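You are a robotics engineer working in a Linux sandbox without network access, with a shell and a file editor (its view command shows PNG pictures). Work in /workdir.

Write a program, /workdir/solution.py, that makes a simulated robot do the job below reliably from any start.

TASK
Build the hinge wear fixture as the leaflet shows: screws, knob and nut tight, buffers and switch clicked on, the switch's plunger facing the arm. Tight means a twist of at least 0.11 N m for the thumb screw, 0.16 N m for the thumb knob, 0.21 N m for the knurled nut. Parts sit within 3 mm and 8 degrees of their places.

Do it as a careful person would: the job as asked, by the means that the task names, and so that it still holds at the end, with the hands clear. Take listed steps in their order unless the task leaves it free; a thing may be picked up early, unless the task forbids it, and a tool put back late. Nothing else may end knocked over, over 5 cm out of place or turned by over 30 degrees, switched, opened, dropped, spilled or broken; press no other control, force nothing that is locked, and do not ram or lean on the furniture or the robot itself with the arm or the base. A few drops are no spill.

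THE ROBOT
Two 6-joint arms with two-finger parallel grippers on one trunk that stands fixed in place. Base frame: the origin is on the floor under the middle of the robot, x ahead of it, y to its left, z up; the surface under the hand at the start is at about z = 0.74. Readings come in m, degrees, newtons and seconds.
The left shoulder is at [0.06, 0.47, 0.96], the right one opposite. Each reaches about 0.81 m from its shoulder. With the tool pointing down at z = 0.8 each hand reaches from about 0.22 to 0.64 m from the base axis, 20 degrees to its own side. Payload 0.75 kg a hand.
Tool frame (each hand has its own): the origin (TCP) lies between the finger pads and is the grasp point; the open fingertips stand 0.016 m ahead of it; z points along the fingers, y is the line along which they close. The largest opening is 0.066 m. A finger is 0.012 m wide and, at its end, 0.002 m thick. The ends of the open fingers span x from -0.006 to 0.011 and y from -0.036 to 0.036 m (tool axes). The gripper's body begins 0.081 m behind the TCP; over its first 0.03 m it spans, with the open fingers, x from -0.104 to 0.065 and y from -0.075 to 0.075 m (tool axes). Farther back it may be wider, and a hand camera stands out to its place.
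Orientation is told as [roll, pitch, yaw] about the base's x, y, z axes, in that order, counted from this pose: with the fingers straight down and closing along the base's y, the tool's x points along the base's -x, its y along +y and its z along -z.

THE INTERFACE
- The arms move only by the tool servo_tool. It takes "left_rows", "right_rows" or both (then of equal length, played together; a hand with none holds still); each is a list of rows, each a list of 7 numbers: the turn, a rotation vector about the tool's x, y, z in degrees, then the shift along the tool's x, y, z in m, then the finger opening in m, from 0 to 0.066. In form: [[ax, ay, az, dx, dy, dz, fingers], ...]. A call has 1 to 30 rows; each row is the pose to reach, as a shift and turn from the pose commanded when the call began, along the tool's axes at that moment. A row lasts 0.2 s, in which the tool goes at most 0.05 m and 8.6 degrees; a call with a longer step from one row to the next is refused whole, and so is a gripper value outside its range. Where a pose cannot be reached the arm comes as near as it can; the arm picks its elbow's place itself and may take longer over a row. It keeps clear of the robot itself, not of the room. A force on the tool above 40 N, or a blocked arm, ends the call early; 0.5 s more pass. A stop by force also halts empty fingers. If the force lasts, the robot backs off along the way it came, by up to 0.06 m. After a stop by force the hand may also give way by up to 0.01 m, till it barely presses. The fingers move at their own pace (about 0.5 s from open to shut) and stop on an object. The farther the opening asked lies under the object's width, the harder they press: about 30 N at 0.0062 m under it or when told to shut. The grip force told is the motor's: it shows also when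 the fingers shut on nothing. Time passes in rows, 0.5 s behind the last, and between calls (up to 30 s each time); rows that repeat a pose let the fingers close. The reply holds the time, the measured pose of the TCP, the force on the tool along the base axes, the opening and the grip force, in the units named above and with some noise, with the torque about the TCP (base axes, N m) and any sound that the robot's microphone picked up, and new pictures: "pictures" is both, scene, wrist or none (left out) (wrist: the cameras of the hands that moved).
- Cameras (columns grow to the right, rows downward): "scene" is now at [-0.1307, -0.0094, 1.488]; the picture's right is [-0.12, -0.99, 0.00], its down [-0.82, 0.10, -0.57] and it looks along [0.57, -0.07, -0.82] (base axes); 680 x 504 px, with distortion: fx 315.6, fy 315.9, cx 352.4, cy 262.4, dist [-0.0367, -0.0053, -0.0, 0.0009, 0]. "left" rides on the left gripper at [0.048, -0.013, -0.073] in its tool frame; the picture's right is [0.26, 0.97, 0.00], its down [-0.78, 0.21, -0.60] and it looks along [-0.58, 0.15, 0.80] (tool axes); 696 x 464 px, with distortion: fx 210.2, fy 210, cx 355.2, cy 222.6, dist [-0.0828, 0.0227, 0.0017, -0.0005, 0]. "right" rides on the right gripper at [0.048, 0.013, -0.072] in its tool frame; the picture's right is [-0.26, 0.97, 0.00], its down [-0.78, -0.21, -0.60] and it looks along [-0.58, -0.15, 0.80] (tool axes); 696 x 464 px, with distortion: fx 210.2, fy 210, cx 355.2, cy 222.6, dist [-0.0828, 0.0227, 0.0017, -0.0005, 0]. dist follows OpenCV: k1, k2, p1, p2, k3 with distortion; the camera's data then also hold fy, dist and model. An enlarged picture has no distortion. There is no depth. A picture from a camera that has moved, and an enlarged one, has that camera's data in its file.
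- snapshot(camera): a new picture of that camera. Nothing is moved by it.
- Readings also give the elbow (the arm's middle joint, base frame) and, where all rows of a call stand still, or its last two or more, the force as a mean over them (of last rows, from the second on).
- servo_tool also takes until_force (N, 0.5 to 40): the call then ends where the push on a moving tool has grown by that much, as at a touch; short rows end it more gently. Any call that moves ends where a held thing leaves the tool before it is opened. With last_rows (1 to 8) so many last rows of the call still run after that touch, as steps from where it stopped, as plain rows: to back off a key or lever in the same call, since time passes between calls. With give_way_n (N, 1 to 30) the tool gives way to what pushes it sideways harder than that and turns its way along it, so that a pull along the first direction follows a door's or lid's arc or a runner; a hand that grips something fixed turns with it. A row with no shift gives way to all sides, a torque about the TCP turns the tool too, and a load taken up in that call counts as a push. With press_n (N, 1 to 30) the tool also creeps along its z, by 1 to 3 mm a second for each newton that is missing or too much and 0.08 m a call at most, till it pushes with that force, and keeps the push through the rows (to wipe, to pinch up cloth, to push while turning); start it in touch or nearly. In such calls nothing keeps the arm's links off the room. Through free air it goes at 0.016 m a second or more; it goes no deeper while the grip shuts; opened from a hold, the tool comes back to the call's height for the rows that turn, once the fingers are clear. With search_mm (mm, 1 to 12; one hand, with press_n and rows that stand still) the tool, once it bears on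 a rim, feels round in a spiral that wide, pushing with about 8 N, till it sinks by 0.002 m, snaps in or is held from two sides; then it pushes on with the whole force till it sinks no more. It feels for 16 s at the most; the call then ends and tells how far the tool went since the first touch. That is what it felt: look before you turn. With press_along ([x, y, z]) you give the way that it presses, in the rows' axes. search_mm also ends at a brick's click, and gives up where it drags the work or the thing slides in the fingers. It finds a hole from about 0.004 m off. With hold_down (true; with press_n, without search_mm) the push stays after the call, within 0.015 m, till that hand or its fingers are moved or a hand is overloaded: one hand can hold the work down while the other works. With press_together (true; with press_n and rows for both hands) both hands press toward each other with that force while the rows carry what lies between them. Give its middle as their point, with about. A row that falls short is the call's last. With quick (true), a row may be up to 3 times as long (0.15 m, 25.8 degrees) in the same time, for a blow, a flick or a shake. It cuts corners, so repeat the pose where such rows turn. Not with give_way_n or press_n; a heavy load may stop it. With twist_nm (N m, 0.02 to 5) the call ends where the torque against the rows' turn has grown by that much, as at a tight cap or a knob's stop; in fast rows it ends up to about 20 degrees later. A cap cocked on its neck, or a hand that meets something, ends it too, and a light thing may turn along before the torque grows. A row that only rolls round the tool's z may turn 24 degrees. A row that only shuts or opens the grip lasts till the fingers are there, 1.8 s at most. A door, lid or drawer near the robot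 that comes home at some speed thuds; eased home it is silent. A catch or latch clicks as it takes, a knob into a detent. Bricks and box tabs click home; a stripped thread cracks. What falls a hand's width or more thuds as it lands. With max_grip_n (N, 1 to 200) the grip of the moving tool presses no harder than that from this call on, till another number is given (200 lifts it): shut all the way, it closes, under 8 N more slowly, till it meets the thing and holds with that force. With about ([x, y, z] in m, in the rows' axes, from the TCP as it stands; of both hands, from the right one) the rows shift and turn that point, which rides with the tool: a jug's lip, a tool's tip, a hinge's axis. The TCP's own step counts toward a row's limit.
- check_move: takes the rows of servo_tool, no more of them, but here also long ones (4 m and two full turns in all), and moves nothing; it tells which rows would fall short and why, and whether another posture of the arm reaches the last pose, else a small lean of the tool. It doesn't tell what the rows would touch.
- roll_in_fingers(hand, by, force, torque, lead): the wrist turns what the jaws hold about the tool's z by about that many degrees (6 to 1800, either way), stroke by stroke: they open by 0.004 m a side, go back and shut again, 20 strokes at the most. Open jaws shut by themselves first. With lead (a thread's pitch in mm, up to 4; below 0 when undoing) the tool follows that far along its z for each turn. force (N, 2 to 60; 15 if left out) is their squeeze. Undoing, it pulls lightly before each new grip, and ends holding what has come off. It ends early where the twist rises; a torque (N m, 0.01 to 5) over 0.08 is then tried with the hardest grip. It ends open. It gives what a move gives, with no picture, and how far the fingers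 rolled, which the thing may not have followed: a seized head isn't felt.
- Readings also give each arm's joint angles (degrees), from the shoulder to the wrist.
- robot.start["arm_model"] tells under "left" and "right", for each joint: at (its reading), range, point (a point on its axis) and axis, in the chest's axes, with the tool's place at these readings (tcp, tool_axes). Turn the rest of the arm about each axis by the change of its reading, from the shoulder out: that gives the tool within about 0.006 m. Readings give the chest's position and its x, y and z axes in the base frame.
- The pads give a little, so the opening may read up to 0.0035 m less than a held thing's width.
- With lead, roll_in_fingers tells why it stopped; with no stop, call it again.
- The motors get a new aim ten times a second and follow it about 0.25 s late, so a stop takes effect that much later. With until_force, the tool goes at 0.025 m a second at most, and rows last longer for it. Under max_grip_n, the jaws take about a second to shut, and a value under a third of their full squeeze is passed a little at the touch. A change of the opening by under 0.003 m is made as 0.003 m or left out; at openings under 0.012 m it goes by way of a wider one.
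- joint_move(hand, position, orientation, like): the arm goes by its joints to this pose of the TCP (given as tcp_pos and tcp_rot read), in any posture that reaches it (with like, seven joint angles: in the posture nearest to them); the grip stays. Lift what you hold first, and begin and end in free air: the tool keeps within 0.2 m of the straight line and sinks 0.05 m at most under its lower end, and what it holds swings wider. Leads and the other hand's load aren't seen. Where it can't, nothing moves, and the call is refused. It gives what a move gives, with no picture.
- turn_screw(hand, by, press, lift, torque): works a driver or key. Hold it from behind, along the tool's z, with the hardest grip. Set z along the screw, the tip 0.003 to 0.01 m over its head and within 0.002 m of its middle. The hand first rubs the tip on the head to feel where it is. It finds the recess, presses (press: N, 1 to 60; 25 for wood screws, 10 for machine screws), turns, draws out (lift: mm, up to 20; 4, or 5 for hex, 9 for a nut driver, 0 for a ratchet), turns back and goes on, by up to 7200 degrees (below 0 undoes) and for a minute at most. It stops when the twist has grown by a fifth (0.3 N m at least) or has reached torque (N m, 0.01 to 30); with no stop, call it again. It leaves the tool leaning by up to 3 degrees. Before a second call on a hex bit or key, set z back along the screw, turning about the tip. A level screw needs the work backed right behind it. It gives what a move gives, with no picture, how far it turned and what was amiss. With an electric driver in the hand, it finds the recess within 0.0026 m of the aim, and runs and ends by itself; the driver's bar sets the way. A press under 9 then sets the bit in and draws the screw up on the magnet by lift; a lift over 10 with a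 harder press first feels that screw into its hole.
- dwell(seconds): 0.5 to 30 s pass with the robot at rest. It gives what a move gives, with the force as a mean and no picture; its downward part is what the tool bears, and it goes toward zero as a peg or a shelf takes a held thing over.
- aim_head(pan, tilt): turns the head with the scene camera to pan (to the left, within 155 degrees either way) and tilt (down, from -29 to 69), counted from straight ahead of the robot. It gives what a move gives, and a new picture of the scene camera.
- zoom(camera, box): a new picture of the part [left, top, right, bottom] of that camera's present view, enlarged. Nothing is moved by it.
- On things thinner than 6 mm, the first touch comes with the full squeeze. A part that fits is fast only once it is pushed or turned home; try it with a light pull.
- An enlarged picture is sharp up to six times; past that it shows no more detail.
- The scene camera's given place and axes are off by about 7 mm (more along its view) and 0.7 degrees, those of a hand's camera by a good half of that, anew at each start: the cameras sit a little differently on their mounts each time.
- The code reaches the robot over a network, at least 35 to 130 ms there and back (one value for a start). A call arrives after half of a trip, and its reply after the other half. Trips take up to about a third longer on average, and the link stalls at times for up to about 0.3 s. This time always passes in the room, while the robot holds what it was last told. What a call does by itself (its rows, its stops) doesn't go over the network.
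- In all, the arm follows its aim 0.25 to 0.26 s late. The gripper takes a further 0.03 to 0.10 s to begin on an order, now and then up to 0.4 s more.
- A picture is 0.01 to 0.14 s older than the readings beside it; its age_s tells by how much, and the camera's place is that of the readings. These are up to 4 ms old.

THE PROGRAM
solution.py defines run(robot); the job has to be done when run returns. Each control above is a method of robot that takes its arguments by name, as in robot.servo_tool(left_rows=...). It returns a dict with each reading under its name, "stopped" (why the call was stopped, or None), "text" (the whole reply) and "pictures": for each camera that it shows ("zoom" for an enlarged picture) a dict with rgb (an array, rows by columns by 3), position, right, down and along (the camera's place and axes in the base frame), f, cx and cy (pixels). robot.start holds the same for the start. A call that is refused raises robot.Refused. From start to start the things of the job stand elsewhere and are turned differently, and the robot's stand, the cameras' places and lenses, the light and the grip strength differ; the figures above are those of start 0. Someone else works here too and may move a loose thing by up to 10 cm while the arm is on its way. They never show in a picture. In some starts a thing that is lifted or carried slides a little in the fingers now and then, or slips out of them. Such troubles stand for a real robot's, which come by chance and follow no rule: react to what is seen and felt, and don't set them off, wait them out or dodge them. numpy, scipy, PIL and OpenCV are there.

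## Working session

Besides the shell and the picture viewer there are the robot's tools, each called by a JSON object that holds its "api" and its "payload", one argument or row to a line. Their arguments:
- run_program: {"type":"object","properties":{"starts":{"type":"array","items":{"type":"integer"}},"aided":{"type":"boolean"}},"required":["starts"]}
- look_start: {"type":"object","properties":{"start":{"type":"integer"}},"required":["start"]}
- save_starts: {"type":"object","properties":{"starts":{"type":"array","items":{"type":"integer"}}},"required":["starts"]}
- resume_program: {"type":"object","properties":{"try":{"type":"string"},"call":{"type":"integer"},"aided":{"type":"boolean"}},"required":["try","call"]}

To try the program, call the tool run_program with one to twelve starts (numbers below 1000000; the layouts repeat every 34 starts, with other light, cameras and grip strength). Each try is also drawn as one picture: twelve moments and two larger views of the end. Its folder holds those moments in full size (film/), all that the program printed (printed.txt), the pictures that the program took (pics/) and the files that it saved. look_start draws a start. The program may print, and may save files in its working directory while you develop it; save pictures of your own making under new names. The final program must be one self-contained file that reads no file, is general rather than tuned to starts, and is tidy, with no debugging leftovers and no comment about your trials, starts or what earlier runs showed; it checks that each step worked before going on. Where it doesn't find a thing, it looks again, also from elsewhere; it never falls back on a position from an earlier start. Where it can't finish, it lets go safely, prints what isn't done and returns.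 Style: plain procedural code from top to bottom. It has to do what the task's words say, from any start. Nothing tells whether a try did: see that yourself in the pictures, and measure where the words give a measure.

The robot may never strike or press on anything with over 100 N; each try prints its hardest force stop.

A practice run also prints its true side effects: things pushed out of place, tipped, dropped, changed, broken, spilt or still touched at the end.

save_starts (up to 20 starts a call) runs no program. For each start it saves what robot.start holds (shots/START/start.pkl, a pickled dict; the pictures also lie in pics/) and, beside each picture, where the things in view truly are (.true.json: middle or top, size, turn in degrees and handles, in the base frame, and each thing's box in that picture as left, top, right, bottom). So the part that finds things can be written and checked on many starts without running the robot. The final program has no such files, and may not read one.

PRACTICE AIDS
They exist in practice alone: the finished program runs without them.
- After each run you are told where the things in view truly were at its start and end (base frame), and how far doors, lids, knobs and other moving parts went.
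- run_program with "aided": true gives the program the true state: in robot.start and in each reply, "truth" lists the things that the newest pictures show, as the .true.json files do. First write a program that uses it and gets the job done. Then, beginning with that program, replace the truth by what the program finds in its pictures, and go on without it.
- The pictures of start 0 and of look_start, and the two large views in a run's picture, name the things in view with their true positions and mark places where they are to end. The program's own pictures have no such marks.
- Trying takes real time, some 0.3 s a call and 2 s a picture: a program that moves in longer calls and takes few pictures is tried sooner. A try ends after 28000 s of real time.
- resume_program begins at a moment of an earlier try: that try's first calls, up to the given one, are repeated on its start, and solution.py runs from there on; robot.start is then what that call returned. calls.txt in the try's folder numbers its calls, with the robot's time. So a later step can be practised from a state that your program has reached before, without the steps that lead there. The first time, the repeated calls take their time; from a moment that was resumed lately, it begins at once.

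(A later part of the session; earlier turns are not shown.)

```bash
cd /workdir/src; cat p2_shapes.py; cat p3_fit.py
```

```text
def ring_shape(r, low, high, bore, hub=0):
    """A ring, perhaps on a narrower hub that goes down to z = 0."""
    shape = [solid(cylinder(r, low, high)), mark(circle(r, high)), mark(circle(bore, high)), mark(circle(r, low), -1)]
    if hub:
        return shape + [solid(cylinder(hub, 0.3, low + 0.5)), mark(circle(hub, 0.3), -1), mark(circle(bore, 0.3), -1)]
    return shape + [mark(circle(bore, low), -1)]


def finger_shape(opening):
    shape = []
    for side in (1, -1):
        g = opening / 2
        neck = [(-16.2, g + 3.9, -25), (16.3, g + 3.9, -25), (-16.2, g + 14, -25), (16.3, g + 20, -25)]
        shape.append(solid(np.array(box(-1.9, 8.1, g, g + 1.65, 15.7, 15.7) + neck) * [1, side, 1]))
    return shape


def filled(low, high, step):
    """Points that fill the space between two rectangles, each given as x0, x1, y0, y1, z."""
    def spread(a, b, size):
        return np.linspace(a, b, int(abs(size) / step) + 2)
    return np.array([(x, y, z) for x0, x1, y0, y1, z in spread(low, high, high[4] - low[4])
                     for x in spread(x0, x1, x1 - x0) for y in spread(y0, y1, y1 - y0)])


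def make_thing(name, shape, width=0.0, grips=(), spins=None, even=False):
    """A thing of the job. Without spins to grip it at, it is round; an even one has two like ends."""
    bounds = [(piece.points.min(0), piece.points.max(0)) for piece in shape if piece.planes is not None]
    cloud = np.vstack([filled([a[0], b[0], a[1], b[1], a[2]], [a[0], b[0], a[1], b[1], b[2]], 12) for a, b in bounds])
    return Record(name=name, shape=shape, width=width, grips=np.array(grips, float), round=spins is None,
                  spins=spins or [0], even=even, cloud=cloud, middle=(cloud.min(0) + cloud.max(0)) / 2,
                  height=cloud[:, 2].max(), T=None, base=None)


def make_ring(name, r, height, grips, bore=4.55, hub=0, hub_height=0):
    ring = make_thing(name, ring_shape(r, hub_height + 0.3, height - 0.3, bore, hub), 2 * r,
                      [(0, 0, z) for z in grips], even=not hub)
    ring.height = height
    return ring


def make_things():
    fixture = [solid(box(-155, 155, -75, 75, 1.7, 16.2, 2.8)),
               solid(box(-140.8, -53.2, -30.8, 30.8, 16, 42.5), opaque=False),
               solid(box(-140, -54, -30, 30, 16, 39.4), seen=False),
               solid(box(-3.3, 43.3, 37.7, 66.3, 16, 54.9)),
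               solid(box(73.2, 97, -24.5, 24.5, 16, 61.6))]
    bracket = [solid(box(-62, 18, -27, 27, 0, 4)), solid(cylinder(4, 3.5, 85, 1))]
    for side in (1, -1):
        fixture += [solid(box(73.2, 97, 19.8 * side, 25 * side, 61.6, 69)),
                    solid(cylinder(7.85, 15, 55.2, 0.8, 128.1, 50 * side)),
                    solid(cylinder(3.85, 54, 67, 1, 128.1, 50 * side)), mark(circle(3, 39.5, -123, 20 * side))]
        bracket.append(mark(circle(3.5, 4, -48, 20 * side)))
    rack = [solid(box(-25, 195, -25, 75, 0, 8)), solid(cylinder(10.7, 7.5, 21, 0, 0, 50)), mark(circle(7.3, 21, 0, 50))]
    for x in (0, 60):
        rack.append(solid(box(x - 5.4, x + 5.4, -17.6, 17.6, 7.5, 16)))
    for x in (120, 170):
        rack += [solid(cylinder(5, 7.5, 25, 0, x)), mark(circle(3.4, 25, x))]
    door_arm = [solid(box(-20, 190, -17, 17, 0, 10)), solid(cylinder(4, 9.5, 65, 1, 160)), mark(circle(7.4, 10))]
    screw = [solid(cylinder(10, 12.9, 28, 1.45)), solid(cylinder(2.8, 0, 13.5, 1.2)), solid(cylinder(5.5, 12, 13.5)),
             mark(circle(8.5, 28)), mark(circle(5.5, 12), -1)]
    switch = [solid(box(-20, 20, -11, 11, 0, 27, 1.2)),
              solid(moved(shift(z=18) @ turn("x", 90), cylinder(5, 10, 21, 0.8)))]
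    buffer = [solid(np.vstack([cylinder(11, 0, 18.7), circle(8.05, 21.7)])), mark(circle(8.05, 21.7)),
              mark(circle(4, 0), -1)]
    things = [make_thing("fixture", fixture, spins=[0]), make_thing("rack", rack, spins=[0]),
              make_thing("bracket", bracket, 8, [(0, 0, 55)], range(0, 360, 15)),
              make_thing("door arm", door_arm, 34, [(92, 0, 8)], (0, 180)),
              make_thing("switch", switch, 40, [(0, 0, 17)], (90, 270)),
              make_ring("thrust washer", 13, 4, (3, 7)), make_ring("top washer", 11, 4, (3, 7)),
              make_ring("bearing", 14, 14, [9.5]), make_ring("sleeve", 9, 20, [10]),
              make_ring("bush", 12, 18.6, (17, 10), hub=7, hub_height=10.7),
              make_ring("knob", 16.2, 16, (12, 7), 4.3, 9, 5.6), make_ring("nut", 14.2, 16, (12, 7), 4.3, 8, 5.6),
              make_ring("black disc", 28, 12, [9], 4.8), make_ring("silver disc", 23, 12, [9], 4.8),
              make_ring("gold disc", 18, 12, [9], 4.8)]
    for which in ("first", "second"):
        things += [make_thing(which + " screw", screw, 19, [(0, 0, 22)]),
                   make_thing(which + " buffer", buffer, 22, [(0, 0, 11)])]
    return {thing.name: thing for thing in things}


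# --------------------------------------------------------------------------- fitting to pictures

WIDE = (32, 24, 24, 16, 16, 12, 12, 8, 8, 6, 4, 2, 1.2, 1)


def make_view(rgb, T, f, centre):
    """A pinhole picture taken from the pose T."""
    soft = cv2.GaussianBlur(rgb.astype(np.float32), (0, 0), 0.8)
    r, g, b = cv2.split(soft)
    return Record(rgb=rgb, soft=soft, T=T, f=f, centre=np.array(centre, float), blockers=[],
                  layers=np.dstack([(r + g + b) / 3, r - b, 1.2 * g - 0.6 * (r + b)]))


def told_pose(picture):
    u, _, vt = np.linalg.svd(np.stack([picture["right"], picture["down"], picture["along"]], 1))
    return pose(u @ vt, np.array(picture["position"]) * 1000 - [0, 0, TABLE_HEIGHT])


def project(view, points):
    local = moved(inverse(view.T), points)
    return local[..., :2] / np.maximum(local[..., 2:], 1) * view.f + view.centre


def hidden(shape, eye, points, margin):
    """Which points the shape, grown by the margin, hides from the eye."""
    result = np.zeros(len(points), bool)
    for piece in shape:
        if piece.opaque:
            normals, offsets = piece.planes[:, :3], piece.planes[:, 3] - margin
            a, b = normals @ eye + offsets, points @ normals.T + offsets
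            crossing = a / np.where(a == b, 1e-9, a - b)
            enter = np.where(a > 0, np.where(b < 0, crossing, 2), 0).max(1)
            result |= enter < np.where((a <= 0) & (b > 0), crossing, 1).min(1)
    return result


def outline(shape, eye, step):
    """Points on the shape's visible outline, and the outline's outward normals as seen from the eye."""
    found = []
    for k, piece in enumerate(shape): #D
    #F for piece in shape:
        sight = eye - piece.middle
        if piece.planes is not None and piece.seen:
            front = piece.faces[:, :3] @ eye + piece.faces[:, 3] > 0
            first, second = piece.edges[front[piece.edges[:, 2]] != front[piece.edges[:, 3]], :2].T
        elif piece.planes is None and sight[2] * piece.facing > 0.2 * length(sight):
            first = np.arange(len(piece.points))
            second = np.roll(first, 1)
        else:
            continue
        a, b = piece.points[first], piece.points[second]
        normals = np.cross(a - eye, b - eye)
        spans = length(normals, axis=1) / length(a - eye, axis=1) / length(b - eye, axis=1)
        normals *= np.sign(normals @ sight)[:, None]
        ends = np.cumsum(spans)
        places = np.arange(step / 2, ends[-1] if len(ends) else 0, step)
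        i = np.searchsorted(ends, places)
        found.append(np.c_[b[i] + (a[i] - b[i]) * ((ends[i] - places) / spans[i])[:, None], normals[i]])
        found[-1] = np.c_[found[-1], np.full(len(i), k), second[i], first[i], (ends[i] - places) / spans[i]] #D
    found = np.vstack(found)
    found = found[~hidden(shape, eye, found[:, :3], -0.2)]
    state.raw = found #D
    return found[:, :3], found[:, 3:6]


def edge_profiles(view, shape, T, reach):
    """The picture's contrast across the shape's outline, up to reach pixels to either side."""
    M = inverse(view.T) @ T
    points, normals = outline(shape, inverse(M)[:3, 3], (3 if view.f < 800 else 5) / view.f)
    points = moved(T, points)
    pixels = project(view, points)
    keep = np.all((pixels > 3) & (pixels < np.array(view.rgb.shape[1::-1]) - 4), axis=1)
    for other, where, margin in view.blockers:
        back = inverse(where)
        keep[keep] = ~hidden(other, moved(back, view.T[:3, 3]), moved(back, points[keep]), margin)
    if keep.sum() < 8:
        return None
    state.raw = state.raw[keep] #D
    points, pixels, normals = points[keep], pixels[keep], (normals[keep] @ M[:3, :3].T)[:, :2]
    normals /= length(normals, axis=1)[:, None]
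    across = pixels[:, None] + normals[:, None] * np.arange(-reach - 1, reach + 2)[:, None]
    values = sum(cv2.remap(view.layers, (across + k * normals[:, None, ::-1] * [-1, 1]).astype(np.float32), None,
                           cv2.INTER_LINEAR, borderMode=cv2.BORDER_REPLICATE) for k in (-1.5, 0, 1.5)) / 3
    contrast = length(values[:, 2:] - values[:, :-2], axis=2) / (values[:, :, 0].mean(1)[:, None] + 40)
    local = moved(inverse(view.T), points)
    slopes = np.c_[normals, -(normals * local[:, :2]).sum(1) / local[:, 2]] * view.f / local[:, 2:]
    slopes = slopes @ view.T[:3, :3].T
    return Record(points=points, pixels=pixels, normals=normals, contrast=contrast, slopes=slopes)


def freedom(centre, turns, shifts, frame=np.eye(4)):
    """The likely errors of a pose: turns about the centre and shifts, along the frame's axes."""
    axes = frame[:3, :3].T
    turns, shifts = axes * np.reshape(turns, (-1, 1)), axes * np.reshape(shifts, (-1, 1))
    return np.vstack([np.c_[turns, np.cross(centre, np.radians(turns))], np.c_[0 * shifts, shifts]])


def fit(view, shape, T, errors, search=0, widths=(6, 3, 1.5, 1)):
    """Moves the shape from the pose T, within its likely errors, onto the picture's edges."""
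    def jacobian(edges):
        motions = np.cross(np.radians(errors[None, :, :3]), edges.points[:, None]) + errors[None, :, 3:]
        return np.einsum("nk,njk->nj", edges.slopes, motions)

    def stepped(T, dx):
        x = dx @ errors
        centre = T[:3, 3]
        return shift(*centre + x[3:] + np.cross(np.radians(x[:3]), centre)) @ from_twist(np.r_[x[:3], -0 * centre]) \
            @ shift(*-centre) @ T

    missed = Record(T=T, support=0.0, count=0)
    x, unit = np.zeros(len(errors)), np.eye(len(errors))
    if search:
        edges = edge_profiles(view, shape, T, search)
        if edges is None:
            return missed
        votes = cv2.GaussianBlur(cv2.dilate(np.minimum(edges.contrast, 0.25), np.ones((1, 3))), (7, 1), 1.5)
        steps = np.linspace(-0.7 * search, 0.7 * search, min(2 * search, 41))
        steps = np.stack(np.meshgrid(steps, steps), -1).reshape(-1, 2)
        cells = np.clip(np.rint(steps @ edges.normals.T).astype(int) + search, 0, 2 * search)
        best = steps[votes[np.arange(len(votes)), cells].sum(1).argmax()]
        J = jacobian(edges)
        x = np.linalg.solve(J.T @ J / 50 + unit, J.T @ (edges.normals @ best) / 50)
        T = stepped(T, x)
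    for width in widths:
        reach = int(3 * width + 2)
        edges = edge_profiles(view, shape, T, reach)
        if edges is None:
            return missed
        a, b, c = edges.contrast[:, :-2], edges.contrast[:, 1:-1], edges.contrast[:, 2:]
        peak = (b > a) & (b >= c) & (b > 0.04)
        offsets = np.arange(1 - reach, reach) + 0.5 * peak * (a - c) / np.minimum(a - 2 * b + c, -1e-9)
        J, dx = jacobian(edges), 0 * x
        for _ in range(4):
            pull = peak * np.minimum(b, 0.3) * np.exp(-0.5 * ((offsets - (J @ dx)[:, None]) / width) ** 2)
            weights = pull.sum(1) / (pull.sum(1) + 0.05)
            misses = (pull * offsets).sum(1) / (pull.sum(1) + 1e-9)
            weighted = J.T * weights / (4 * width ** 2)
            dx = np.linalg.solve(weighted @ J + unit, weighted @ misses - x)
        x, T = x + dx, stepped(T, dx)
    return Record(T=T, support=float(np.mean(weights > 0.5)), count=len(weights), strain=length(x),
                  edges=edges, weights=weights, J=J, r=misses - J @ dx, raw=state.raw, #D
                  spread=errors.T @ inverse(weighted @ J + unit) @ errors)


def best_fit(fits):
    return max(fits, key=lambda found: found.support)
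```

```bash
cd /workdir/src; cat p4_arm.py; cat p5_calib.py
```

```text
# ----------------------------------------------------------------------------------------- arms

SHOULDER = {"left": np.array([60, 470, 220.0]), "right": np.array([60, -470, 220.0])}
JOINT_SIGNS = {"left": np.array([-1, 1, 1, -1, 1, -1]), "right": np.ones(6)}
JOINT_AXES = "zyyzyz"
LINKS = [shift(), shift(60, 0, 300), shift(0, 0, 300), shift(), shift(), shift(0, 0, 199.4)]
UPPER_ARM, FOREARM, HAND_LENGTH = np.hypot(60, 300), 300.0, 199.4
TOOL_DOWN = turn("y", 180)
FULL_OPENING = 66.0


def link_poses(hand, q):
    """The poses behind each of the six joints, and the tool's."""
    T, poses = shift(*SHOULDER[hand]), []
    for j in range(6):
        poses.append(T @ turn(JOINT_AXES[j], q[..., j]))
        T = poses[-1] @ LINKS[j]
    return poses + [T]


def forward(hand, q):
    return link_poses(hand, q)[6]


def backward(hand, T):
    """The joint angles for tool poses; NaN where they are out of reach."""
    wrist = T[..., :3, 3] - HAND_LENGTH * T[..., :3, 2] - SHOULDER[hand]
    radius = length(wrist[..., :2], axis=-1)
    bend = (radius ** 2 + wrist[..., 2] ** 2 - UPPER_ARM ** 2 - FOREARM ** 2) / (2 * UPPER_ARM * FOREARM)
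    bend = np.arccos(np.where(abs(bend) < 1, bend, np.nan))
    upper = np.arctan2(radius, wrist[..., 2]) - np.arctan2(FOREARM * np.sin(bend), UPPER_ARM + FOREARM * np.cos(bend))
    offset = np.degrees(np.arctan2(60, 300))
    q1, q2, q3 = heading(wrist), np.degrees(upper) - offset, np.degrees(bend) + offset
    R = turn("y", -q2 - q3) @ turn("z", -q1) @ T
    q5 = np.degrees(np.arccos(np.clip(R[..., 2, 2], -1, 1)))
    return np.stack([q1, q2, q3, heading(R[..., :2, 2]), q5, heading(R[..., 2, :2] * [-1, 1])], -1)


def jacobian(hand, q):
    """The tool's turn and shift for one degree of each joint."""
    poses = link_poses(hand, q)
    axes = np.array([T[:3, "xyz".index(axis)] for T, axis in zip(poses, JOINT_AXES)])
    levers = poses[6][:3, 3] - np.array([T[:3, 3] for T in poses[:6]])
    return np.vstack([axes.T, np.radians(np.cross(axes, levers)).T])


def weight_torques(q):
    """What the arm's own weight loads its joints with, in N m."""
    upper, fore = np.radians(q[..., 1]), np.radians(q[..., 1] + q[..., 2])
    roll, pitch = np.radians(q[..., 3]), np.radians(q[..., 4])
    hand = 0.7 * (np.sin(fore) * np.cos(pitch) + np.cos(fore) * np.sin(pitch) * np.cos(roll))
    elbow = hand + 3.8 * np.sin(fore)
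    shoulder = elbow + 20.6 * (0.06 * np.cos(upper) + 0.3 * np.sin(upper))
    wrist = 0.7 * (np.cos(fore) * np.sin(pitch) + np.sin(fore) * np.cos(pitch) * np.cos(roll))
    return np.stack([0 * upper, shoulder, elbow, -0.7 * np.sin(fore) * np.sin(pitch) * np.sin(roll), wrist,
                     0 * upper], -1)


def read_joints(hand, reply):
    """The joint angles, refined by the finer readings of the tool's and the elbow's place."""
    q = np.array(reply[hand + "_joint angles"])[[0, 1, 3, 4, 5, 6]] * JOINT_SIGNS[hand]
    poses, J = link_poses(hand, q), jacobian(hand, q)
    tool, elbow = (np.array(reply[hand + key]) * 1000 - [0, 0, TABLE_HEIGHT] for key in ("_tcp_pos", "_elbow"))
    R = Rotation.from_euler("xyz", reply[hand + "_tcp_rot"], degrees=True).as_matrix() @ TOOL_DOWN[:3, :3]
    swing = np.radians(np.cross(J[:3].T, poses[2][:3, 3] - SHOULDER[hand])).T * [1, 1, 0, 0, 0, 0]
    A = np.vstack([J[3:] / 0.1, swing / 0.1, J[:3] / 0.04, np.eye(6) / 0.04])
    b = np.r_[(tool - poses[6][:3, 3]) / 0.1, (elbow - poses[2][:3, 3]) / 0.1,
              Rotation.from_matrix(R @ poses[6][:3, :3].T).as_rotvec(degrees=True) / 0.04, np.zeros(6)]
    return q + np.linalg.lstsq(A, b, rcond=None)[0]


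def take_readings(reply):
    state.reply = reply
    for hand, arm in state.arms.items():
        arm.q = read_joints(hand, reply)
        arm.gap = reply[hand + "_finger_gap"] * 1000
    return reply


def joint_errors(errors, q):
    return errors[6:12] + errors[12:18] * weight_torques(q)


def base_error(hand, errors):
    return shift(*SHOULDER[hand]) @ from_twist(errors[:6]) @ shift(*-SHOULDER[hand])


def true_tool(hand, q=None, errors=None):
    """Where the tool really is at the given, else the present, joint readings."""
    arm = state.arms[hand]
    q, errors = arm.q if q is None else q, arm.errors if errors is None else errors
    return base_error(hand, errors) @ forward(hand, q + joint_errors(errors, q))


def joints_for(hand, T):
    """The joint readings at which the tool really is at the poses T."""
    errors = state.arms[hand].errors
    q = backward(hand, inverse(base_error(hand, errors)) @ T)
    return q - joint_errors(errors, q - errors[6:12])


def droop(q):
    """How far the joints come to rest beyond their command, friction aside."""
    return np.array([0, 0, 0.42, 0, 0.18, 0]) + np.array([0, 0.145, 0, 0, 0, 0]) * weight_torques(q)


def friction(q):
    """How far the joints trail their command by friction."""
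    return np.array([0.16, 0, 0.24, 0.22, 0.25, 0.22]) + np.array([0, 0.105, 0, 0, 0, 0]) * abs(weight_torques(q))


def send(commands, **options):
    """Plays lists of joint commands, one row each, for one or both hands."""
    count = len(next(iter(commands.values())))
    for first in range(0, count, 30):
        rows = {}
        for hand, path in commands.items():
            arm, path = state.arms[hand], np.array(path[first:first + 30])
            steps = to_twist(inverse(forward(hand, arm.command)) @ forward(hand, path)) / [1, 1, 1, 1000, 1000, 1000]
            rows[hand + "_rows"] = [step + [arm.opening / 1000] for step in steps.tolist()]
        reply = take_readings(state.robot.servo_tool(**rows, **options))
        for hand, path in commands.items():
            arm = state.arms[hand]
            arm.command = arm.q.copy() if reply["stopped"] else path[first:first + 30][-1]
        log("send", {h: (state.arms[h].command, state.arms[h].q) for h in commands}, options, reply) #D
        if reply["stopped"]:
            break
    return reply


def spaced(hand, commands, speed):
    """Rows from the present command through the given ones, at that share of the top speed."""
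    rows, last = [], state.arms[hand].command
    for q in commands:
        line = np.linspace(last, q, 9)
        T = forward(hand, line)
        steps = to_twist(inverse(T[:-1]) @ T[1:])
        size = 8 * max(length(steps[:, :3], axis=1).max() / 8.2, length(steps[:, 3:], axis=1).max() / 47)
        rows += list(np.linspace(last, q, int(size / speed) + 2)[1:])
        last = q
    return rows


def aimed(start, goals):
    """Joint commands that bring the joints from start through the goals in spite of droop and friction."""
    goals = np.array(goals)
    ways = np.clip(np.diff(np.vstack([start, goals]), axis=0) / 0.12, -1, 1)
    return goals - droop(goals) + ways * friction(goals)


def travel(hand, goals, speed=0.8, **options):
    """Moves through joint readings."""
    rows = spaced(hand, aimed(state.arms[hand].q, goals), speed)
    return send({hand: rows + rows[-1:]}, **options)


def anchor(hand):
    """Commands the present pose anew, so that the command is known again."""
    arm = state.arms[hand]
    arm.command = arm.q - droop(arm.q)
    T = forward(hand, arm.command)
    angles = Rotation.from_matrix((T @ TOOL_DOWN)[:3, :3]).as_euler("xyz", degrees=True)
    take_readings(state.robot.joint_move(hand=hand, position=((T[:3, 3] + [0, 0, TABLE_HEIGHT]) / 1000).tolist(),
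                                         orientation=angles.tolist(), like=list(state.reply[hand + "_joint angles"])))


def set_opening(hand, opening, **options):
    arm = state.arms[hand]
    arm.opening = min(opening, FULL_OPENING)
    return send({hand: [arm.command] * 3}, **options)


def parking(hand):
    return backward(hand, shift(300, 500 if hand == "left" else -500, 310) @ TOOL_DOWN)


# -------------------------------------------------------------------------------- hand cameras

def camera_pose(hand, q=None, errors=None):
    arm = state.arms[hand]
    errors = arm.errors if errors is None else errors
    return true_tool(hand, q, errors) @ from_twist(errors[18:]) @ arm.mount


def zoomed(camera, bounds, T=None):
    picture = state.robot.zoom(camera=camera, box=[float(x) for x in bounds])["pictures"]["zoom"]
    log("zoom", camera, picture) #D
    return make_view(picture["rgb"], told_pose(picture) if T is None else T, picture["f"],
                     (picture["cx"], picture["cy"]))


def hand_view(hand, points, border):
    """An enlarged picture from the hand's camera around the points, with the fingers marked as in the way."""
    arm = state.arms[hand]
    lens, size = arm.lens, np.array(arm.lens.rgb.shape[1::-1])
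    lens.T = camera_pose(hand)
    pixels = project(lens, points)
    low, high = np.clip(pixels.min(0) - border, 0, size), np.clip(pixels.max(0) + border, 0, size)
    half = size / 2 * np.clip(np.max((high - low) / size), 1 / 5, 1)
    middle = np.clip((low + high) / 2, half, size - half)
    view = zoomed(hand, np.r_[middle - half, middle + half], lens.T)
    view.blockers.append((finger_shape(arm.gap) + finger_roots(arm.gap), true_tool(hand), 1.5))
    return view


def finger_roots(opening):
    g = opening / 2
    return [solid(np.array(box(-16, 18, g + 3, g + 21, -25, -25) + box(-27, 27, g, g + 30, -81, -48)) * [1, side, 1])
            for side in (1, -1)]


def start_up(robot):
    state.robot, state.arms, state.things = robot, {}, make_things()
    state.fixture = state.things["fixture"]
    for hand in HANDS:
        q, picture = read_joints(hand, robot.start), robot.start["pictures"][hand]
        state.arms[hand] = Record(errors=np.zeros(24), opening=FULL_OPENING, held=None,
                                  mount=inverse(forward(hand, q)) @ told_pose(picture),
                                  lens=make_view(picture["rgb"], None, picture["f"], (picture["cx"], picture["cy"])))
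    take_readings(robot.start)
    for hand in HANDS:
        anchor(hand)
        travel(hand, [parking(hand)])


# ---------------------------------------------------------------------------------- calibration

# The likely errors of an arm: its base, its joint readings, their growth with load, its camera's mount.
ARM_ERRORS = np.r_[0.4, 0.4, 0.3, 5, 5, 6, 0.01, 0.8, 0.8, 1.5, 1.5, 4,
                   0.001, 0.05, 0.08, 0.2, 0.2, 0.001, 0.5, 0.5, 0.5, 3, 3, 3]


def tool_poses(bearing, tilt, spin):
    """Tool orientations whose fingers lean by tilt from straight down toward the bearing."""
    return turn("z", bearing) @ turn("y", 180 - np.asarray(tilt)) @ turn("z", spin)


def grid(*values):
    return [v.ravel() for v in np.meshgrid(*values, indexing="ij")]


def comfortable(q):
    """Whether joint angles keep away from the limits and from the stretched postures."""
    with np.errstate(invalid="ignore"):
        return np.all((q > [-110, -50, 27, -100, 14, -162]) & (q < [110, 90, 150, 100, 118, 162]), axis=-1)


def sighting(view, found, T, slack):
    """A fit of a thing whose pose is T, with the weights of its errors in the camera's frame."""
    to_camera = inverse(view.T)
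    R, p = to_camera[:3, :3], to_camera[:3, 3]
    change = np.block([[R, np.zeros((3, 3))], [np.radians(np.cross(p, R.T).T), R]])
    noise = change @ found.spread @ change.T + np.diag(np.repeat(slack, 3) ** 2)
    return Record(seen=to_camera @ found.T, weights=inverse(np.linalg.cholesky(noise)))


def solve_calibration():
    """Finds the errors of both arms and the fixture's pose that explain all sightings best."""
    def unpack(x):
        errors = dict(zip(HANDS, x[:48].reshape(2, 24) * ARM_ERRORS))
        return errors, state.first_guess @ from_twist(np.array([0, 0, 3, 20, 20, 0]) * x[[48, 48, 48, 49, 50, 48]])

    def residuals(x):
        errors, fixture = unpack(x)
        result = [x]
        for hand, arm in state.arms.items():
            mount = from_twist(errors[hand][18:]) @ arm.mount
            result.append(arm.fingers.weights @ to_twist(arm.fingers.seen @ mount))
            if arm.sightings:
                cameras = camera_pose(hand, np.array([s.q for s in arm.sightings]), errors[hand])
                misses = to_twist(np.array([s.seen for s in arm.sightings]) @ inverse(fixture) @ cameras)
                misses = np.einsum("nij,nj->ni", np.array([s.weights for s in arm.sightings]), misses)
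                result.append(misses.ravel())
        return np.concatenate(result)

    x = state.calibration
    for repeat in range(3):
        r = residuals(x)
        J = np.array([residuals(x + 1e-4 * step) - r for step in np.eye(len(x))]).T / 1e-4
        sizes = np.mean(r[len(x):].reshape(-1, 6) ** 2, 1) if repeat else np.zeros((len(r) - len(x)) // 6)
        trust = np.r_[np.ones(len(x)), np.repeat(1 + sizes / 4, 6) ** -0.5]
        x = x - np.linalg.lstsq(J * trust[:, None], r * trust, rcond=None)[0]
    state.calibration = x
    state.calres = residuals(x) #D
    errors, state.fixture.T = unpack(x)
    for hand, arm in state.arms.items():
        arm.errors = errors[hand]


def sight_fingers(hand):
    set_opening(hand, 30)
    T, shape = true_tool(hand), finger_shape(state.arms[hand].gap)
    view = hand_view(hand, moved(T, corners(shape)), 10)
    view.blockers = []
    found = fit(view, shape, T, freedom(T[:3, 3], 0.5, 3), search=40, widths=(8, 4, 2, 1, 1))
    show("fingers", view, found) #D
    state.arms[hand].fingers = sighting(view, found, T, (0.1, 0.5))


def calibration_postures(hand, count):
    """Postures as unlike each other as can be, from which the hand's camera sees the fixture."""
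    target = moved(state.fixture.T, [0, 0, 30])
    side, tilt, spin, distance = grid((-50, -25, 0, 25, 50), (0, 15, 30, 45, 60), range(-135, 136, 45), (230, 300, 400))
    T = tool_poses(heading(target - SHOULDER[hand]) + side, tilt, spin)
    sight = state.arms[hand].mount[:3, 3] + distance[:, None] * [-0.17, 0, 0.985]
    T[:, :3, 3] = target - np.einsum("nij,nj->ni", T[:, :3, :3], sight)
    q = joints_for(hand, T)
    body = np.array([T @ [x, y, -100, 1] for x in (-104, 65) for y in (-75, 75)])
    free = (T[:, 2, 3] > 150) & (body[..., 2].min(0) > 150) & (body[..., 0].max(0) < target[0] + 60)
    q = q[comfortable(q) & free & (abs(q[:, 3]) < 60) & (T[:, 1, 3] * np.sign(SHOULDER[hand][1]) > -80)]
    scaled = q * [2, 2, 1.5, 1, 1.5, 0.6]
    chosen = [np.argmin(length(scaled - scaled.mean(0), axis=1))]
    while len(chosen) < count:
        chosen.append(np.argmax(length(scaled[:, None] - scaled[chosen], axis=2).min(1)))
    return [q[chosen[0]]] + sorted(q[chosen[1:]], key=lambda angles: angles[5])


def calibrate():
    """Learns the errors of both arms from pictures of the fixture."""
    fixture = state.fixture
    state.first_guess, state.calibration = fixture.T, np.zeros(51)
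    for hand, arm in state.arms.items():
        arm.sightings = []
        sight_fingers(hand)
        arm.opening = FULL_OPENING
    solve_calibration()
    for hand, arm in state.arms.items():
        for q in calibration_postures(hand, 10):
            travel(hand, [q])
            view = hand_view(hand, moved(fixture.T, corners(fixture.shape)), 25)
            errors = np.vstack([freedom(view.T[:3, 3], 3, 10), freedom(fixture.T[:3, 3], 1, 3)])
            found = Record(support=0)
            for roll, search in ((0, 0), (0, 70), (5, 0), (-5, 0), (5, 70), (-5, 70)):
                if found.support < 0.8:
                    start = view.T @ turn("z", roll) @ inverse(view.T) @ fixture.T
                    found = best_fit([found, fit(view, fixture.shape, start, errors, search, WIDE)])
            show("calibration", view, found) #D
            if found.support > 0.7 and found.count > 100:
                arm.sightings.append(sighting(view, found, fixture.T, (0.06, 0.25)))
                arm.sightings[-1].q = arm.q
                solve_calibration()
        travel(hand, [parking(hand)])
        if len(arm.sightings) < 4:
            raise Trouble(f"the {hand} hand's camera does not make out the fixture")
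```

```bash
cd /workdir/src; cat p6_plan.py; cat p7_handle.py
```

```text
# ------------------------------------------------------------------------------------- planning

MAP_SIZE = (1520, 740)
PAD = np.array([3.1, 0, 10])
FINGER_END = filled([-1.9, 8.1, 0, 1.7, 15.7], [-16.2, 16.3, 3.9, 18, -25], 5)
FINGER_ROOT = np.vstack([filled([-18, 19, 3, 20, -30], [-27, 27, 0, 28, -48], 10),
                         filled([-27, 27, 0, 28, -58], [-22, 22, 0, 28, -80], 12)])
GRIPPER_BODY = np.vstack([filled([*sides, z0], [*sides, z1], 18) for *sides, z0, z1 in (
    (-22, 22, -75, 75, -81, -110), (-104, -35, -26, 26, -85, -135), (30, 65, -28, 28, -68, -100),
    (-35, 35, -35, 35, -125, -230))])


def map_pixels(points):
    """Where points lie in the map of the table, which has a pixel for each mm."""
    return [760, 880] - np.asarray(points)[..., 1::-1]


def map_cells(points):
    pixels = np.clip(map_pixels(points), 0, np.array(MAP_SIZE) - 1).astype(int)
    return pixels[..., 1], pixels[..., 0]


def paint(image, pixels, value):
    return cv2.fillConvexPoly(image, cv2.convexHull(np.rint(pixels).astype(np.int32)), value)


def map_room(*left_out):
    """Maps, for each height, how far it is sideways to the nearest obstacle."""
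    heights = state.surroundings.copy()
    pieces = [moved(thing.T, piece.points) for thing in state.things.values() for piece in thing.shape
              if thing.T is not None and piece.planes is not None and not any(thing is other for other in left_out)]
    for points in sorted(pieces, key=lambda points: points[:, 2].max()):
        paint(heights, map_pixels(points), round(points[:, 2].max()))
    heights = np.maximum(heights, state.surroundings)
    state.levels = np.unique(heights)
    state.room = np.array([np.minimum(cv2.distanceTransform((heights < level).astype(np.uint8), cv2.DIST_L2, 3), 99)
                           for level in np.r_[state.levels, np.inf]], np.uint8)


def room(poses, points, margin=0.0):
    """The least sideways room that the points have in each of the poses, with a margin all round."""
    points = np.einsum("nij,kj->nki", poses[:, :3, :3], points, optimize=True) + poses[:, None, :3, 3]
    layers = np.searchsorted(state.levels, points[..., 2] - margin)
    return state.room[(layers, *map_cells(points))].min(1) - margin


def pair(points, opening):
    points = points + [0, opening / 2, 0]
    return np.vstack([points, points * [1, -1, 1]])


def gripper_room(tools, opening):
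    return np.min([room(tools, pair(FINGER_END, opening)), room(tools, pair(FINGER_ROOT, opening), 2),
                   room(tools, GRIPPER_BODY, 7)], axis=0)


def crowding(free):
    return np.where(free < 1, np.inf, (np.maximum(14 - free, 0) / 6) ** 2)


def posture_costs(hand, tools, rise):
    """How awkward it is for the arm to be at the tool poses and to rise from them."""
    low, high = joints_for(hand, tools), joints_for(hand, shift(z=rise) @ tools)
    strain = np.maximum(45 - np.minimum(low[:, 2], high[:, 2]), 0) / 14
    strain = np.c_[strain, np.maximum(abs(low - [0, 0, 0, 0, 70, 0]) - [90, 90, 140, 40, 35, 130], 0) / 25]
    return np.where(comfortable(low) & comfortable(high), (strain ** 2).sum(1), np.inf)


def tool_costs(tools, opening, rise):
    """What it costs each hand to be at the tool poses; infinite where it cannot."""
    tilts = 180 - lean(tools)
    costs = np.full((2,) + tilts.shape, np.inf)
    level = (abs(tools[..., 2, 1]) < 0.1) & (tilts < 62)
    for k, hand in enumerate(HANDS):
        costs[k][level] = posture_costs(hand, tools[level], rise) + (tilts[level] / 40) ** 2
    reached = np.isfinite(costs).any(0)
    if opening and reached.any():
        chunks = np.array_split(tools[reached], 1 + reached.sum() // 1000)
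        costs[:, reached] += crowding(np.concatenate([gripper_room(chunk, opening) for chunk in chunks]))
    return costs


def grasps(thing):
    """The tool poses, in the thing's frame, that hold it without running into it."""
    slant, spin, grip = grid(range(-165, 181, 15), thing.spins, range(len(thing.grips)))
    tools = shift(*thing.grips[grip].T) @ turn("z", spin) @ turn("y", 180 - slant) @ shift(*-PAD)
    points = np.vstack([pair(np.vstack([FINGER_END, FINGER_ROOT]), thing.width + 9), GRIPPER_BODY])
    planes = [piece.planes for piece in thing.shape if piece.planes is not None]
    return tools[[all((moved(T, points) @ p[:, :3].T + p[:, 3]).max(1).min() > 4 for p in planes) for T in tools]]


def wide_opening(thing):
    return min(thing.width + 16, FULL_OPENING)


def holds(thing, poses, choices, opening, rise):
    """For each pose of the thing, hand and grasp: the least cost, and the tool pose that has it."""
    spins = turn("z", np.arange(0, 360, 15) if thing.round else [0])
    tools = poses[:, None, None] @ spins[:, None] @ choices
    costs = tool_costs(tools, opening, rise).transpose(1, 2, 0, 3)
    best = tools[np.arange(len(poses))[:, None, None], costs.argmin(1), np.arange(len(choices))]
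    return costs.min(1).reshape(len(poses), -1), best.reshape(len(poses), -1, 4, 4)


def lying(thing):
    return shift(z=thing.width / 2) @ turn("y", 90) @ shift(z=-thing.middle[2])


def resting_places(thing):
    """Free places on the table to set the thing down in, and what each costs."""
    spots = shift(*grid(range(300, 700, 20), range(-600, 601, 20), 0))
    reach = np.min([length(spots[:, :2, 3] - SHOULDER[hand][:2], axis=1) for hand in HANDS], axis=0)
    spots = spots[(reach > 340) & (reach < 700) & (room(spots, np.array([[0, 0, 1.0]])) > 25 + min(thing.width, 40) / 2)]
    stands, yaws = "screw" not in thing.name, turn("z", np.arange(0, 360, 30))
    attitudes = [np.eye(4)] * stands + list(yaws @ lying(thing)) * bool(not stands or lean(thing.T) > 120) \
        if thing.round else yaws @ shift(*-thing.middle[:2])
    places = spots[:, None] @ np.array(attitudes)
    flat, foot = places.reshape(-1, 4, 4), thing.cloud
    points = np.einsum("nij,kj->nki", flat[:, :3, :3], foot) + flat[:, None, :3, 3]
    free = np.minimum(state.room[1], state.spare)[map_cells(points)].min(1)
    costs = crowding(free - 15.0).reshape(places.shape[:2])
    costs += 2 * (lean(places) > 45)
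    usable = np.flatnonzero(np.isfinite(costs).any(1))
    if not len(usable):
        raise Trouble("there is no room on the table")
    xy = spots[usable, :2, 3]
    chosen = [np.argmin(length(xy - [400, 0], axis=1))]
    for _ in range(35):
        chosen.append(np.argmax(length(xy[:, None] - xy[chosen], axis=2).min(1) / (250 + abs(xy[:, 1]))))
    chosen = np.unique(usable[chosen])
    usable = np.isfinite(costs[chosen])
    return places[chosen][usable], costs[chosen][usable]


def route(thing, seat, rise, slant=60, aside=False):
    """The first move of the cheapest way to bring the thing to the seat, if need be by way of the table.

    At the seat the tool leans by slant at most. With aside, the move has to end on the table.
    """
    map_room(thing)
    choices = grasps(thing)
    ends = np.array([seat, seat @ shift(z=thing.height) @ turn("y", 180)][:1 + thing.even])
    first, first_tools = holds(thing, thing.T[None], choices, wide_opening(thing), 45)
    last, last_tools = holds(thing, ends, choices, 0 if aside else min(thing.width + 8, FULL_OPENING), rise)
    last[180 - lean(last_tools) > slant + 1] = np.inf
    sight = choices[:, :3, :3] @ [-0.48, 0, 0.88]
    end_on = np.maximum(abs(angle_between(sight, np.array([0, 0, 1.0])) - 90) - 55, 0)
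    last += np.tile((end_on / 10) ** 2 * (1 if "screw" in thing.name else 0.05), 2)
    first = first[0]
    places, costs, tools, to_go = ends, last, last_tools, np.zeros(len(ends))
    if aside or (first + last).min() > 5:
        spots, extra = resting_places(thing)
        more, more_tools = holds(thing, spots, choices, wide_opening(thing), 45)
        places, costs, tools = np.vstack([ends, spots]), np.vstack([last, more]), np.vstack([last_tools, more_tools])
        to_go = np.r_[to_go, np.full(len(spots), 100.0 if aside else np.inf)]
        for _ in range(3):
            onward = (more + (costs + to_go[:, None]).min(0)).min(1)
            to_go[len(ends):] = np.minimum(to_go[len(ends):], onward + extra + 4)
        to_go[:len(ends)] = np.inf if aside else 0
    total = first + costs + to_go[:, None]
    place, grasp = np.unravel_index(total.argmin(), total.shape)
    if not np.isfinite(total.min()):
        raise Trouble(f"there is no way to take the {thing.name} to its place")
    say("route", thing.name, HANDS[grasp // len(choices)], "final" if place < len(ends) else places[place][:3, 3], "tilt", (180 - lean(first_tools[0, grasp])).round(), (180 - lean(tools[place, grasp])).round(), "costs", np.array([first[grasp], costs[place, grasp], to_go[place]])) #D
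    return Record(hand=HANDS[grasp // len(choices)], pick=first_tools[0, grasp], put=tools[place, grasp],
                  place=places[place], final=place < len(ends))


def go_to(hand, goal):
    """Moves to the joint readings through free air."""
    arm = state.arms[hand]
    map_room(arm.held)
    paths = []
    for start_lift, end_lift, drawn_in in zip(*grid((0, 6, 12, 20), (0, 6, 12, 20), (0, 1))):
        a, b = arm.q - [0, start_lift, 0, 0, 0, 0], goal - [0, end_lift, 0, 0, 0, 0]
        middle = (a + b) / 2
        middle[1:3] = np.array([-5, 95]) if drawn_in else middle[1:3]
        path = np.array([arm.q, a, middle, b, goal])
        tools = true_tool(hand, np.linspace(path[:-1], path[1:], 9).reshape(-1, 6))
        low = shift(z=-12) @ tools
        free = gripper_room(low, arm.gap)
        if arm.held:
            free = np.minimum(free, room(low @ arm.grip, arm.held.cloud))
        steps = length(np.diff(tools[:, :3, 3].reshape(9, 4, 3), axis=0), axis=2)
        danger = (np.maximum(25 - free, 0) / 8) ** 2
        paths.append(((danger.reshape(9, 4)[1:] * (steps + 1)).sum() + steps.sum() + 3 * (start_lift + end_lift), path))
    path = min(paths, key=lambda entry: entry[0])[1]
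    return travel(hand, [q for q, before in zip(path[1:], path) if length(q - before) > 0] or [goal], 0.7)


# ------------------------------------------------------------------------------------- handling

def centre(thing):
    return moved(thing.T, thing.middle)


def tidied(thing, T):
    """The pose with an even thing's top up, and a round one's y axis level."""
    if thing.even and lean(T) > 90:
        T = T @ shift(z=thing.height) @ turn("y", 180)
    if min(lean(T), 180 - lean(T)) < 6:
        middle = moved(T, thing.middle)
        T = shift(*middle) @ aligning(T[:3, 2], np.array([0, 0, np.sign(T[2, 2])])) @ shift(*-middle) @ T
    elif thing.round:
        T = T @ turn("z", heading(T[2, :2]))
    return T


def in_the_way(*left_out):
    return [(thing.shape, thing.T, 1.0) for thing in state.things.values()
            if thing.T is not None and not any(thing is other for other in left_out)]


def pixels_per_mm(view, point):
    return view.f / length(point - view.T[:3, 3])


def spot(hand, thing, slack):
    """Finds a loose thing within slack of its place in the hand's camera, and tells how it has to be moved."""
    view = hand_view(hand, moved(thing.T, thing.cloud), 2 * slack)
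    view.blockers += in_the_way(thing)
    search = int(1.4 * slack * pixels_per_mm(view, centre(thing)))
    tip = 0.5 if min(lean(thing.T), 180 - lean(thing.T)) < 6 or abs(lean(thing.T) - 90) < 3 else 5
    found = best_fit([fit(view, thing.shape, shift(*centre(thing)) @ turn("z", yaw) @ shift(*-centre(thing)) @ thing.T,
                          freedom(centre(thing), (tip, tip, 8), (slack, slack, 2)), search, (6, 4, 3, 2, 1.5, 1))
                      for yaw in ((0,) if thing.round and lean(thing.T) < 6 else (0, -6, 6))])
    show("spot " + thing.name, view, found) #D
    if found.support < 0.5:
        raise Trouble(f"the {thing.name} is not where it was")
    old, before = thing.T, centre(thing)
    new = tidied(thing, found.T)
    swing = aligning(old[:3, 2], new[:3, 2]) if thing.round else pose((new @ inverse(old))[:3, :3], (0, 0, 0))
    change = shift(*moved(new, thing.middle)) @ swing @ shift(*-before)
    thing.T = change @ old
    say("spot", centre(thing) - before, to_twist(swing)[:3]) #D
    return change


def line(hand, start, end, step=15):
    """The joint readings along a straight line between two tool poses."""
    twist = to_twist(inverse(start) @ end)
    shares = np.linspace(0, 1, int(length(twist[3:]) / step + length(twist[:3]) / 8) + 2)[1:]
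    goals = joints_for(hand, np.array([start @ from_twist(twist * share) for share in shares]))
    if np.isnan(goals).any():
        raise Trouble("a place is out of reach")
    return goals


def slide(hand, T, speed=0.25, **options):
    return travel(hand, line(hand, true_tool(hand), T), speed, **options)


def miss(hand, T):
    return moved(true_tool(hand), PAD) - moved(T, PAD)


def settle(hand, T, tolerance, run_up=10):
    """Comes down onto the tool pose, again from above while it misses sideways by more than the tolerance."""
    arm = state.arms[hand]
    goal, above = joints_for(hand, T), joints_for(hand, shift(z=run_up) @ T)
    way = np.where(abs(goal - above) > 0.2, np.sign(goal - above), 1)
    start = goal - way * np.maximum(abs(goal - above), [0.5, 0.2, 1, 1, 1, 1])
    for attempt in range(5):
        offset = way * friction(goal) - droop(goal) + arm.trim
        back = aimed(arm.q, [start])[0]
        send({hand: spaced(hand, [back], 0.3) + [back] + list(np.linspace(start, goal, 4)[1:] + offset) + [goal + offset]})
        say("settle", miss(hand, T), arm.q - goal) #D
        if length(miss(hand, T)[:2]) < tolerance * (1 + attempt / 5) and abs(miss(hand, T)[2]) < 2:
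            break
        arm.trim -= (arm.q - goal) * 0.6
    return offset


def check_hold(hand):
    """Measures how the held thing sits in the fingers."""
    arm = state.arms[hand]
    thing, tool = arm.held, true_tool(hand)
    if abs(arm.gap - thing.width + 1.5) > 4:
        raise Trouble(f"the {thing.name} is not in the fingers")
    T = tool @ arm.grip
    view = hand_view(hand, moved(T, thing.cloud), 12)
    pad = moved(tool, PAD)

    def attempt(pivot, slack):
        errors = np.vstack([freedom(pad, (0.5, slack, 1), (slack, 0.4, slack), tool),
                            freedom(T[:3, 3], (0, 0, 5 * (len(thing.spins) > 2)), 0, T)])
        start = tool @ shift(*PAD) @ turn("y", pivot) @ shift(*-PAD) @ arm.grip
        return fit(view, thing.shape, start, errors, int(2 * slack * pixels_per_mm(view, pad)), (6, 4, 3, 2, 1.5, 1))

    found = attempt(0, 1.5)
    if found.support < 0.85:
        slipped = best_fit([attempt(pivot, 5) for pivot in (0, -10, 10, -22, 22)])
        say("  slipped?", round(found.support, 2), round(slipped.support, 2)) #D
        found = slipped if slipped.support > found.support + 0.08 else found
    show("hold " + thing.name, view, found) #D
    if found.support < 0.5:
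        raise Trouble(f"the {thing.name} sits badly in the fingers")
    say("hold", "gap", round(arm.gap, 1), "turn", to_twist(inverse(tool) @ found.T @ inverse(arm.grip))[:3], "shift", moved(inverse(tool) @ found.T, thing.grips[0]) - moved(arm.grip, thing.grips[0])) #D
    arm.grip = inverse(tool) @ found.T


def pick(hand, thing, tool):
    arm = state.arms[hand]
    arm.opening, arm.trim = FULL_OPENING, np.zeros(6)
    go_to(hand, joints_for(hand, shift(z=45) @ tool))
    tool = spot(hand, thing, 12) @ tool
    slide(hand, shift(z=28) @ tool)
    tool = spot(hand, thing, 3) @ tool
    set_opening(hand, wide_opening(thing))
    settle(hand, tool, 1.5)
    grip = inverse(true_tool(hand)) @ thing.T
    arm.grip = shift(y=-moved(grip, thing.grips[0])[1]) @ grip
    set_opening(hand, 0)
    arm.held, arm.trim, thing.T = thing, np.zeros(6), None
    slide(hand, shift(z=40) @ tool)
    check_hold(hand)


def holding_pose(hand, place, planned):
    """The tool pose near the planned one that brings the held thing to the place."""
    arm = state.arms[hand]
    tools = place @ turn("z", np.arange(360.0) if arm.held.round else [0]) @ inverse(arm.grip)
    return tools[length(to_twist(inverse(planned) @ tools)[:, :3], axis=1).argmin()]


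def let_go(hand, rise, spread=10):
    arm = state.arms[hand]
    arm.held.T = tidied(arm.held, true_tool(hand) @ arm.grip)
    set_opening(hand, arm.held.width + spread)
    arm.held = None
    slide(hand, shift(z=rise) @ true_tool(hand))


def put_down(hand, place, planned):
    thing = state.arms[hand].held
    go_to(hand, joints_for(hand, shift(z=40) @ planned))
    check_hold(hand)
    tool = holding_pose(hand, place, planned)
    slide(hand, shift(z=8) @ tool)
    slide(hand, shift(z=-2) @ tool, 0.08)
    say("put down", miss(hand, tool)) #D
    let_go(hand, 40)
    thing.T = shift(z=place[2, 3] - thing.T[2, 3]) @ thing.T


def sight_seat(hand, base):
    """Measures where the fixture, and on it the base, lie from the hand as it stands."""
    arm, fixture = state.arms[hand], state.fixture
    held = [(arm.held.shape, true_tool(hand) @ arm.grip, 1.5)] if arm.held else []
    tip = moved(true_tool(hand), [0, 0, 60])
    view = hand_view(hand, tip + np.array(box(-70, 70, -70, 70, -20, 20)), 0)
    view.blockers += held + in_the_way(fixture)
    found = fit(view, fixture.shape, fixture.T, freedom(tip, (0.3, 0.3, 1), (3, 3, 2)), 25, (5, 3, 2, 1.5, 1))
    show("seat fixture", view, found) #D
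    if found.support < 0.5:
        raise Trouble("the fixture is not where it was")
    say("fixture", moved(found.T @ inverse(fixture.T), tip) - tip, to_twist(found.T @ inverse(fixture.T))[:3]) #D
    move_fixture(found.T)
    if base is not fixture:
        view.blockers = view.blockers[:1] + held + in_the_way(fixture, base)
        found = fit(view, base.shape, base.T, freedom(centre(base), (0.3, 0.3, 1), (1, 1, 0.3)), 0, (4, 3, 2, 1.5, 1))
        show("seat " + base.name, view, found) #D
        if found.support < 0.5:
            raise Trouble(f"the {base.name} is not where it was")
        say("base", moved(found.T @ inverse(base.T), tip) - tip, to_twist(found.T @ inverse(base.T))[:3]) #D
        base.T = found.T


def move_fixture(T):
    change = T @ inverse(state.fixture.T)
    for thing in state.things.values():
        if thing is state.fixture or thing.base is not None:
            thing.T = change @ thing.T


def viewing_pose(hand, entry, target):
    """A tool pose over the entry from which the held thing does not hide the target."""
    arm = state.arms[hand]
    bearing, distance = np.radians(grid(range(0, 360, 30), range(0, 61, 10))[0]), grid(range(12), range(0, 61, 10))[1]
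    tools = shift(distance * np.cos(bearing), distance * np.sin(bearing), 14) @ entry
    costs = distance / 10 + tool_costs(tools, arm.gap, 0)[HANDS.index(hand)]
    fingers = finger_shape(arm.gap) + finger_roots(arm.gap)
    for k, tool in enumerate(tools):
        eye, points = arm.mount[:3, 3], moved(inverse(tool), target + circle(7, 0)[::4])
        to_thing = inverse(arm.grip)
        costs[k] += 10 * np.mean(hidden(fingers, eye, points, 1)
                                 | hidden(arm.held.shape, moved(to_thing, eye), moved(to_thing, points), 1))
    return tools[costs.argmin()]
```

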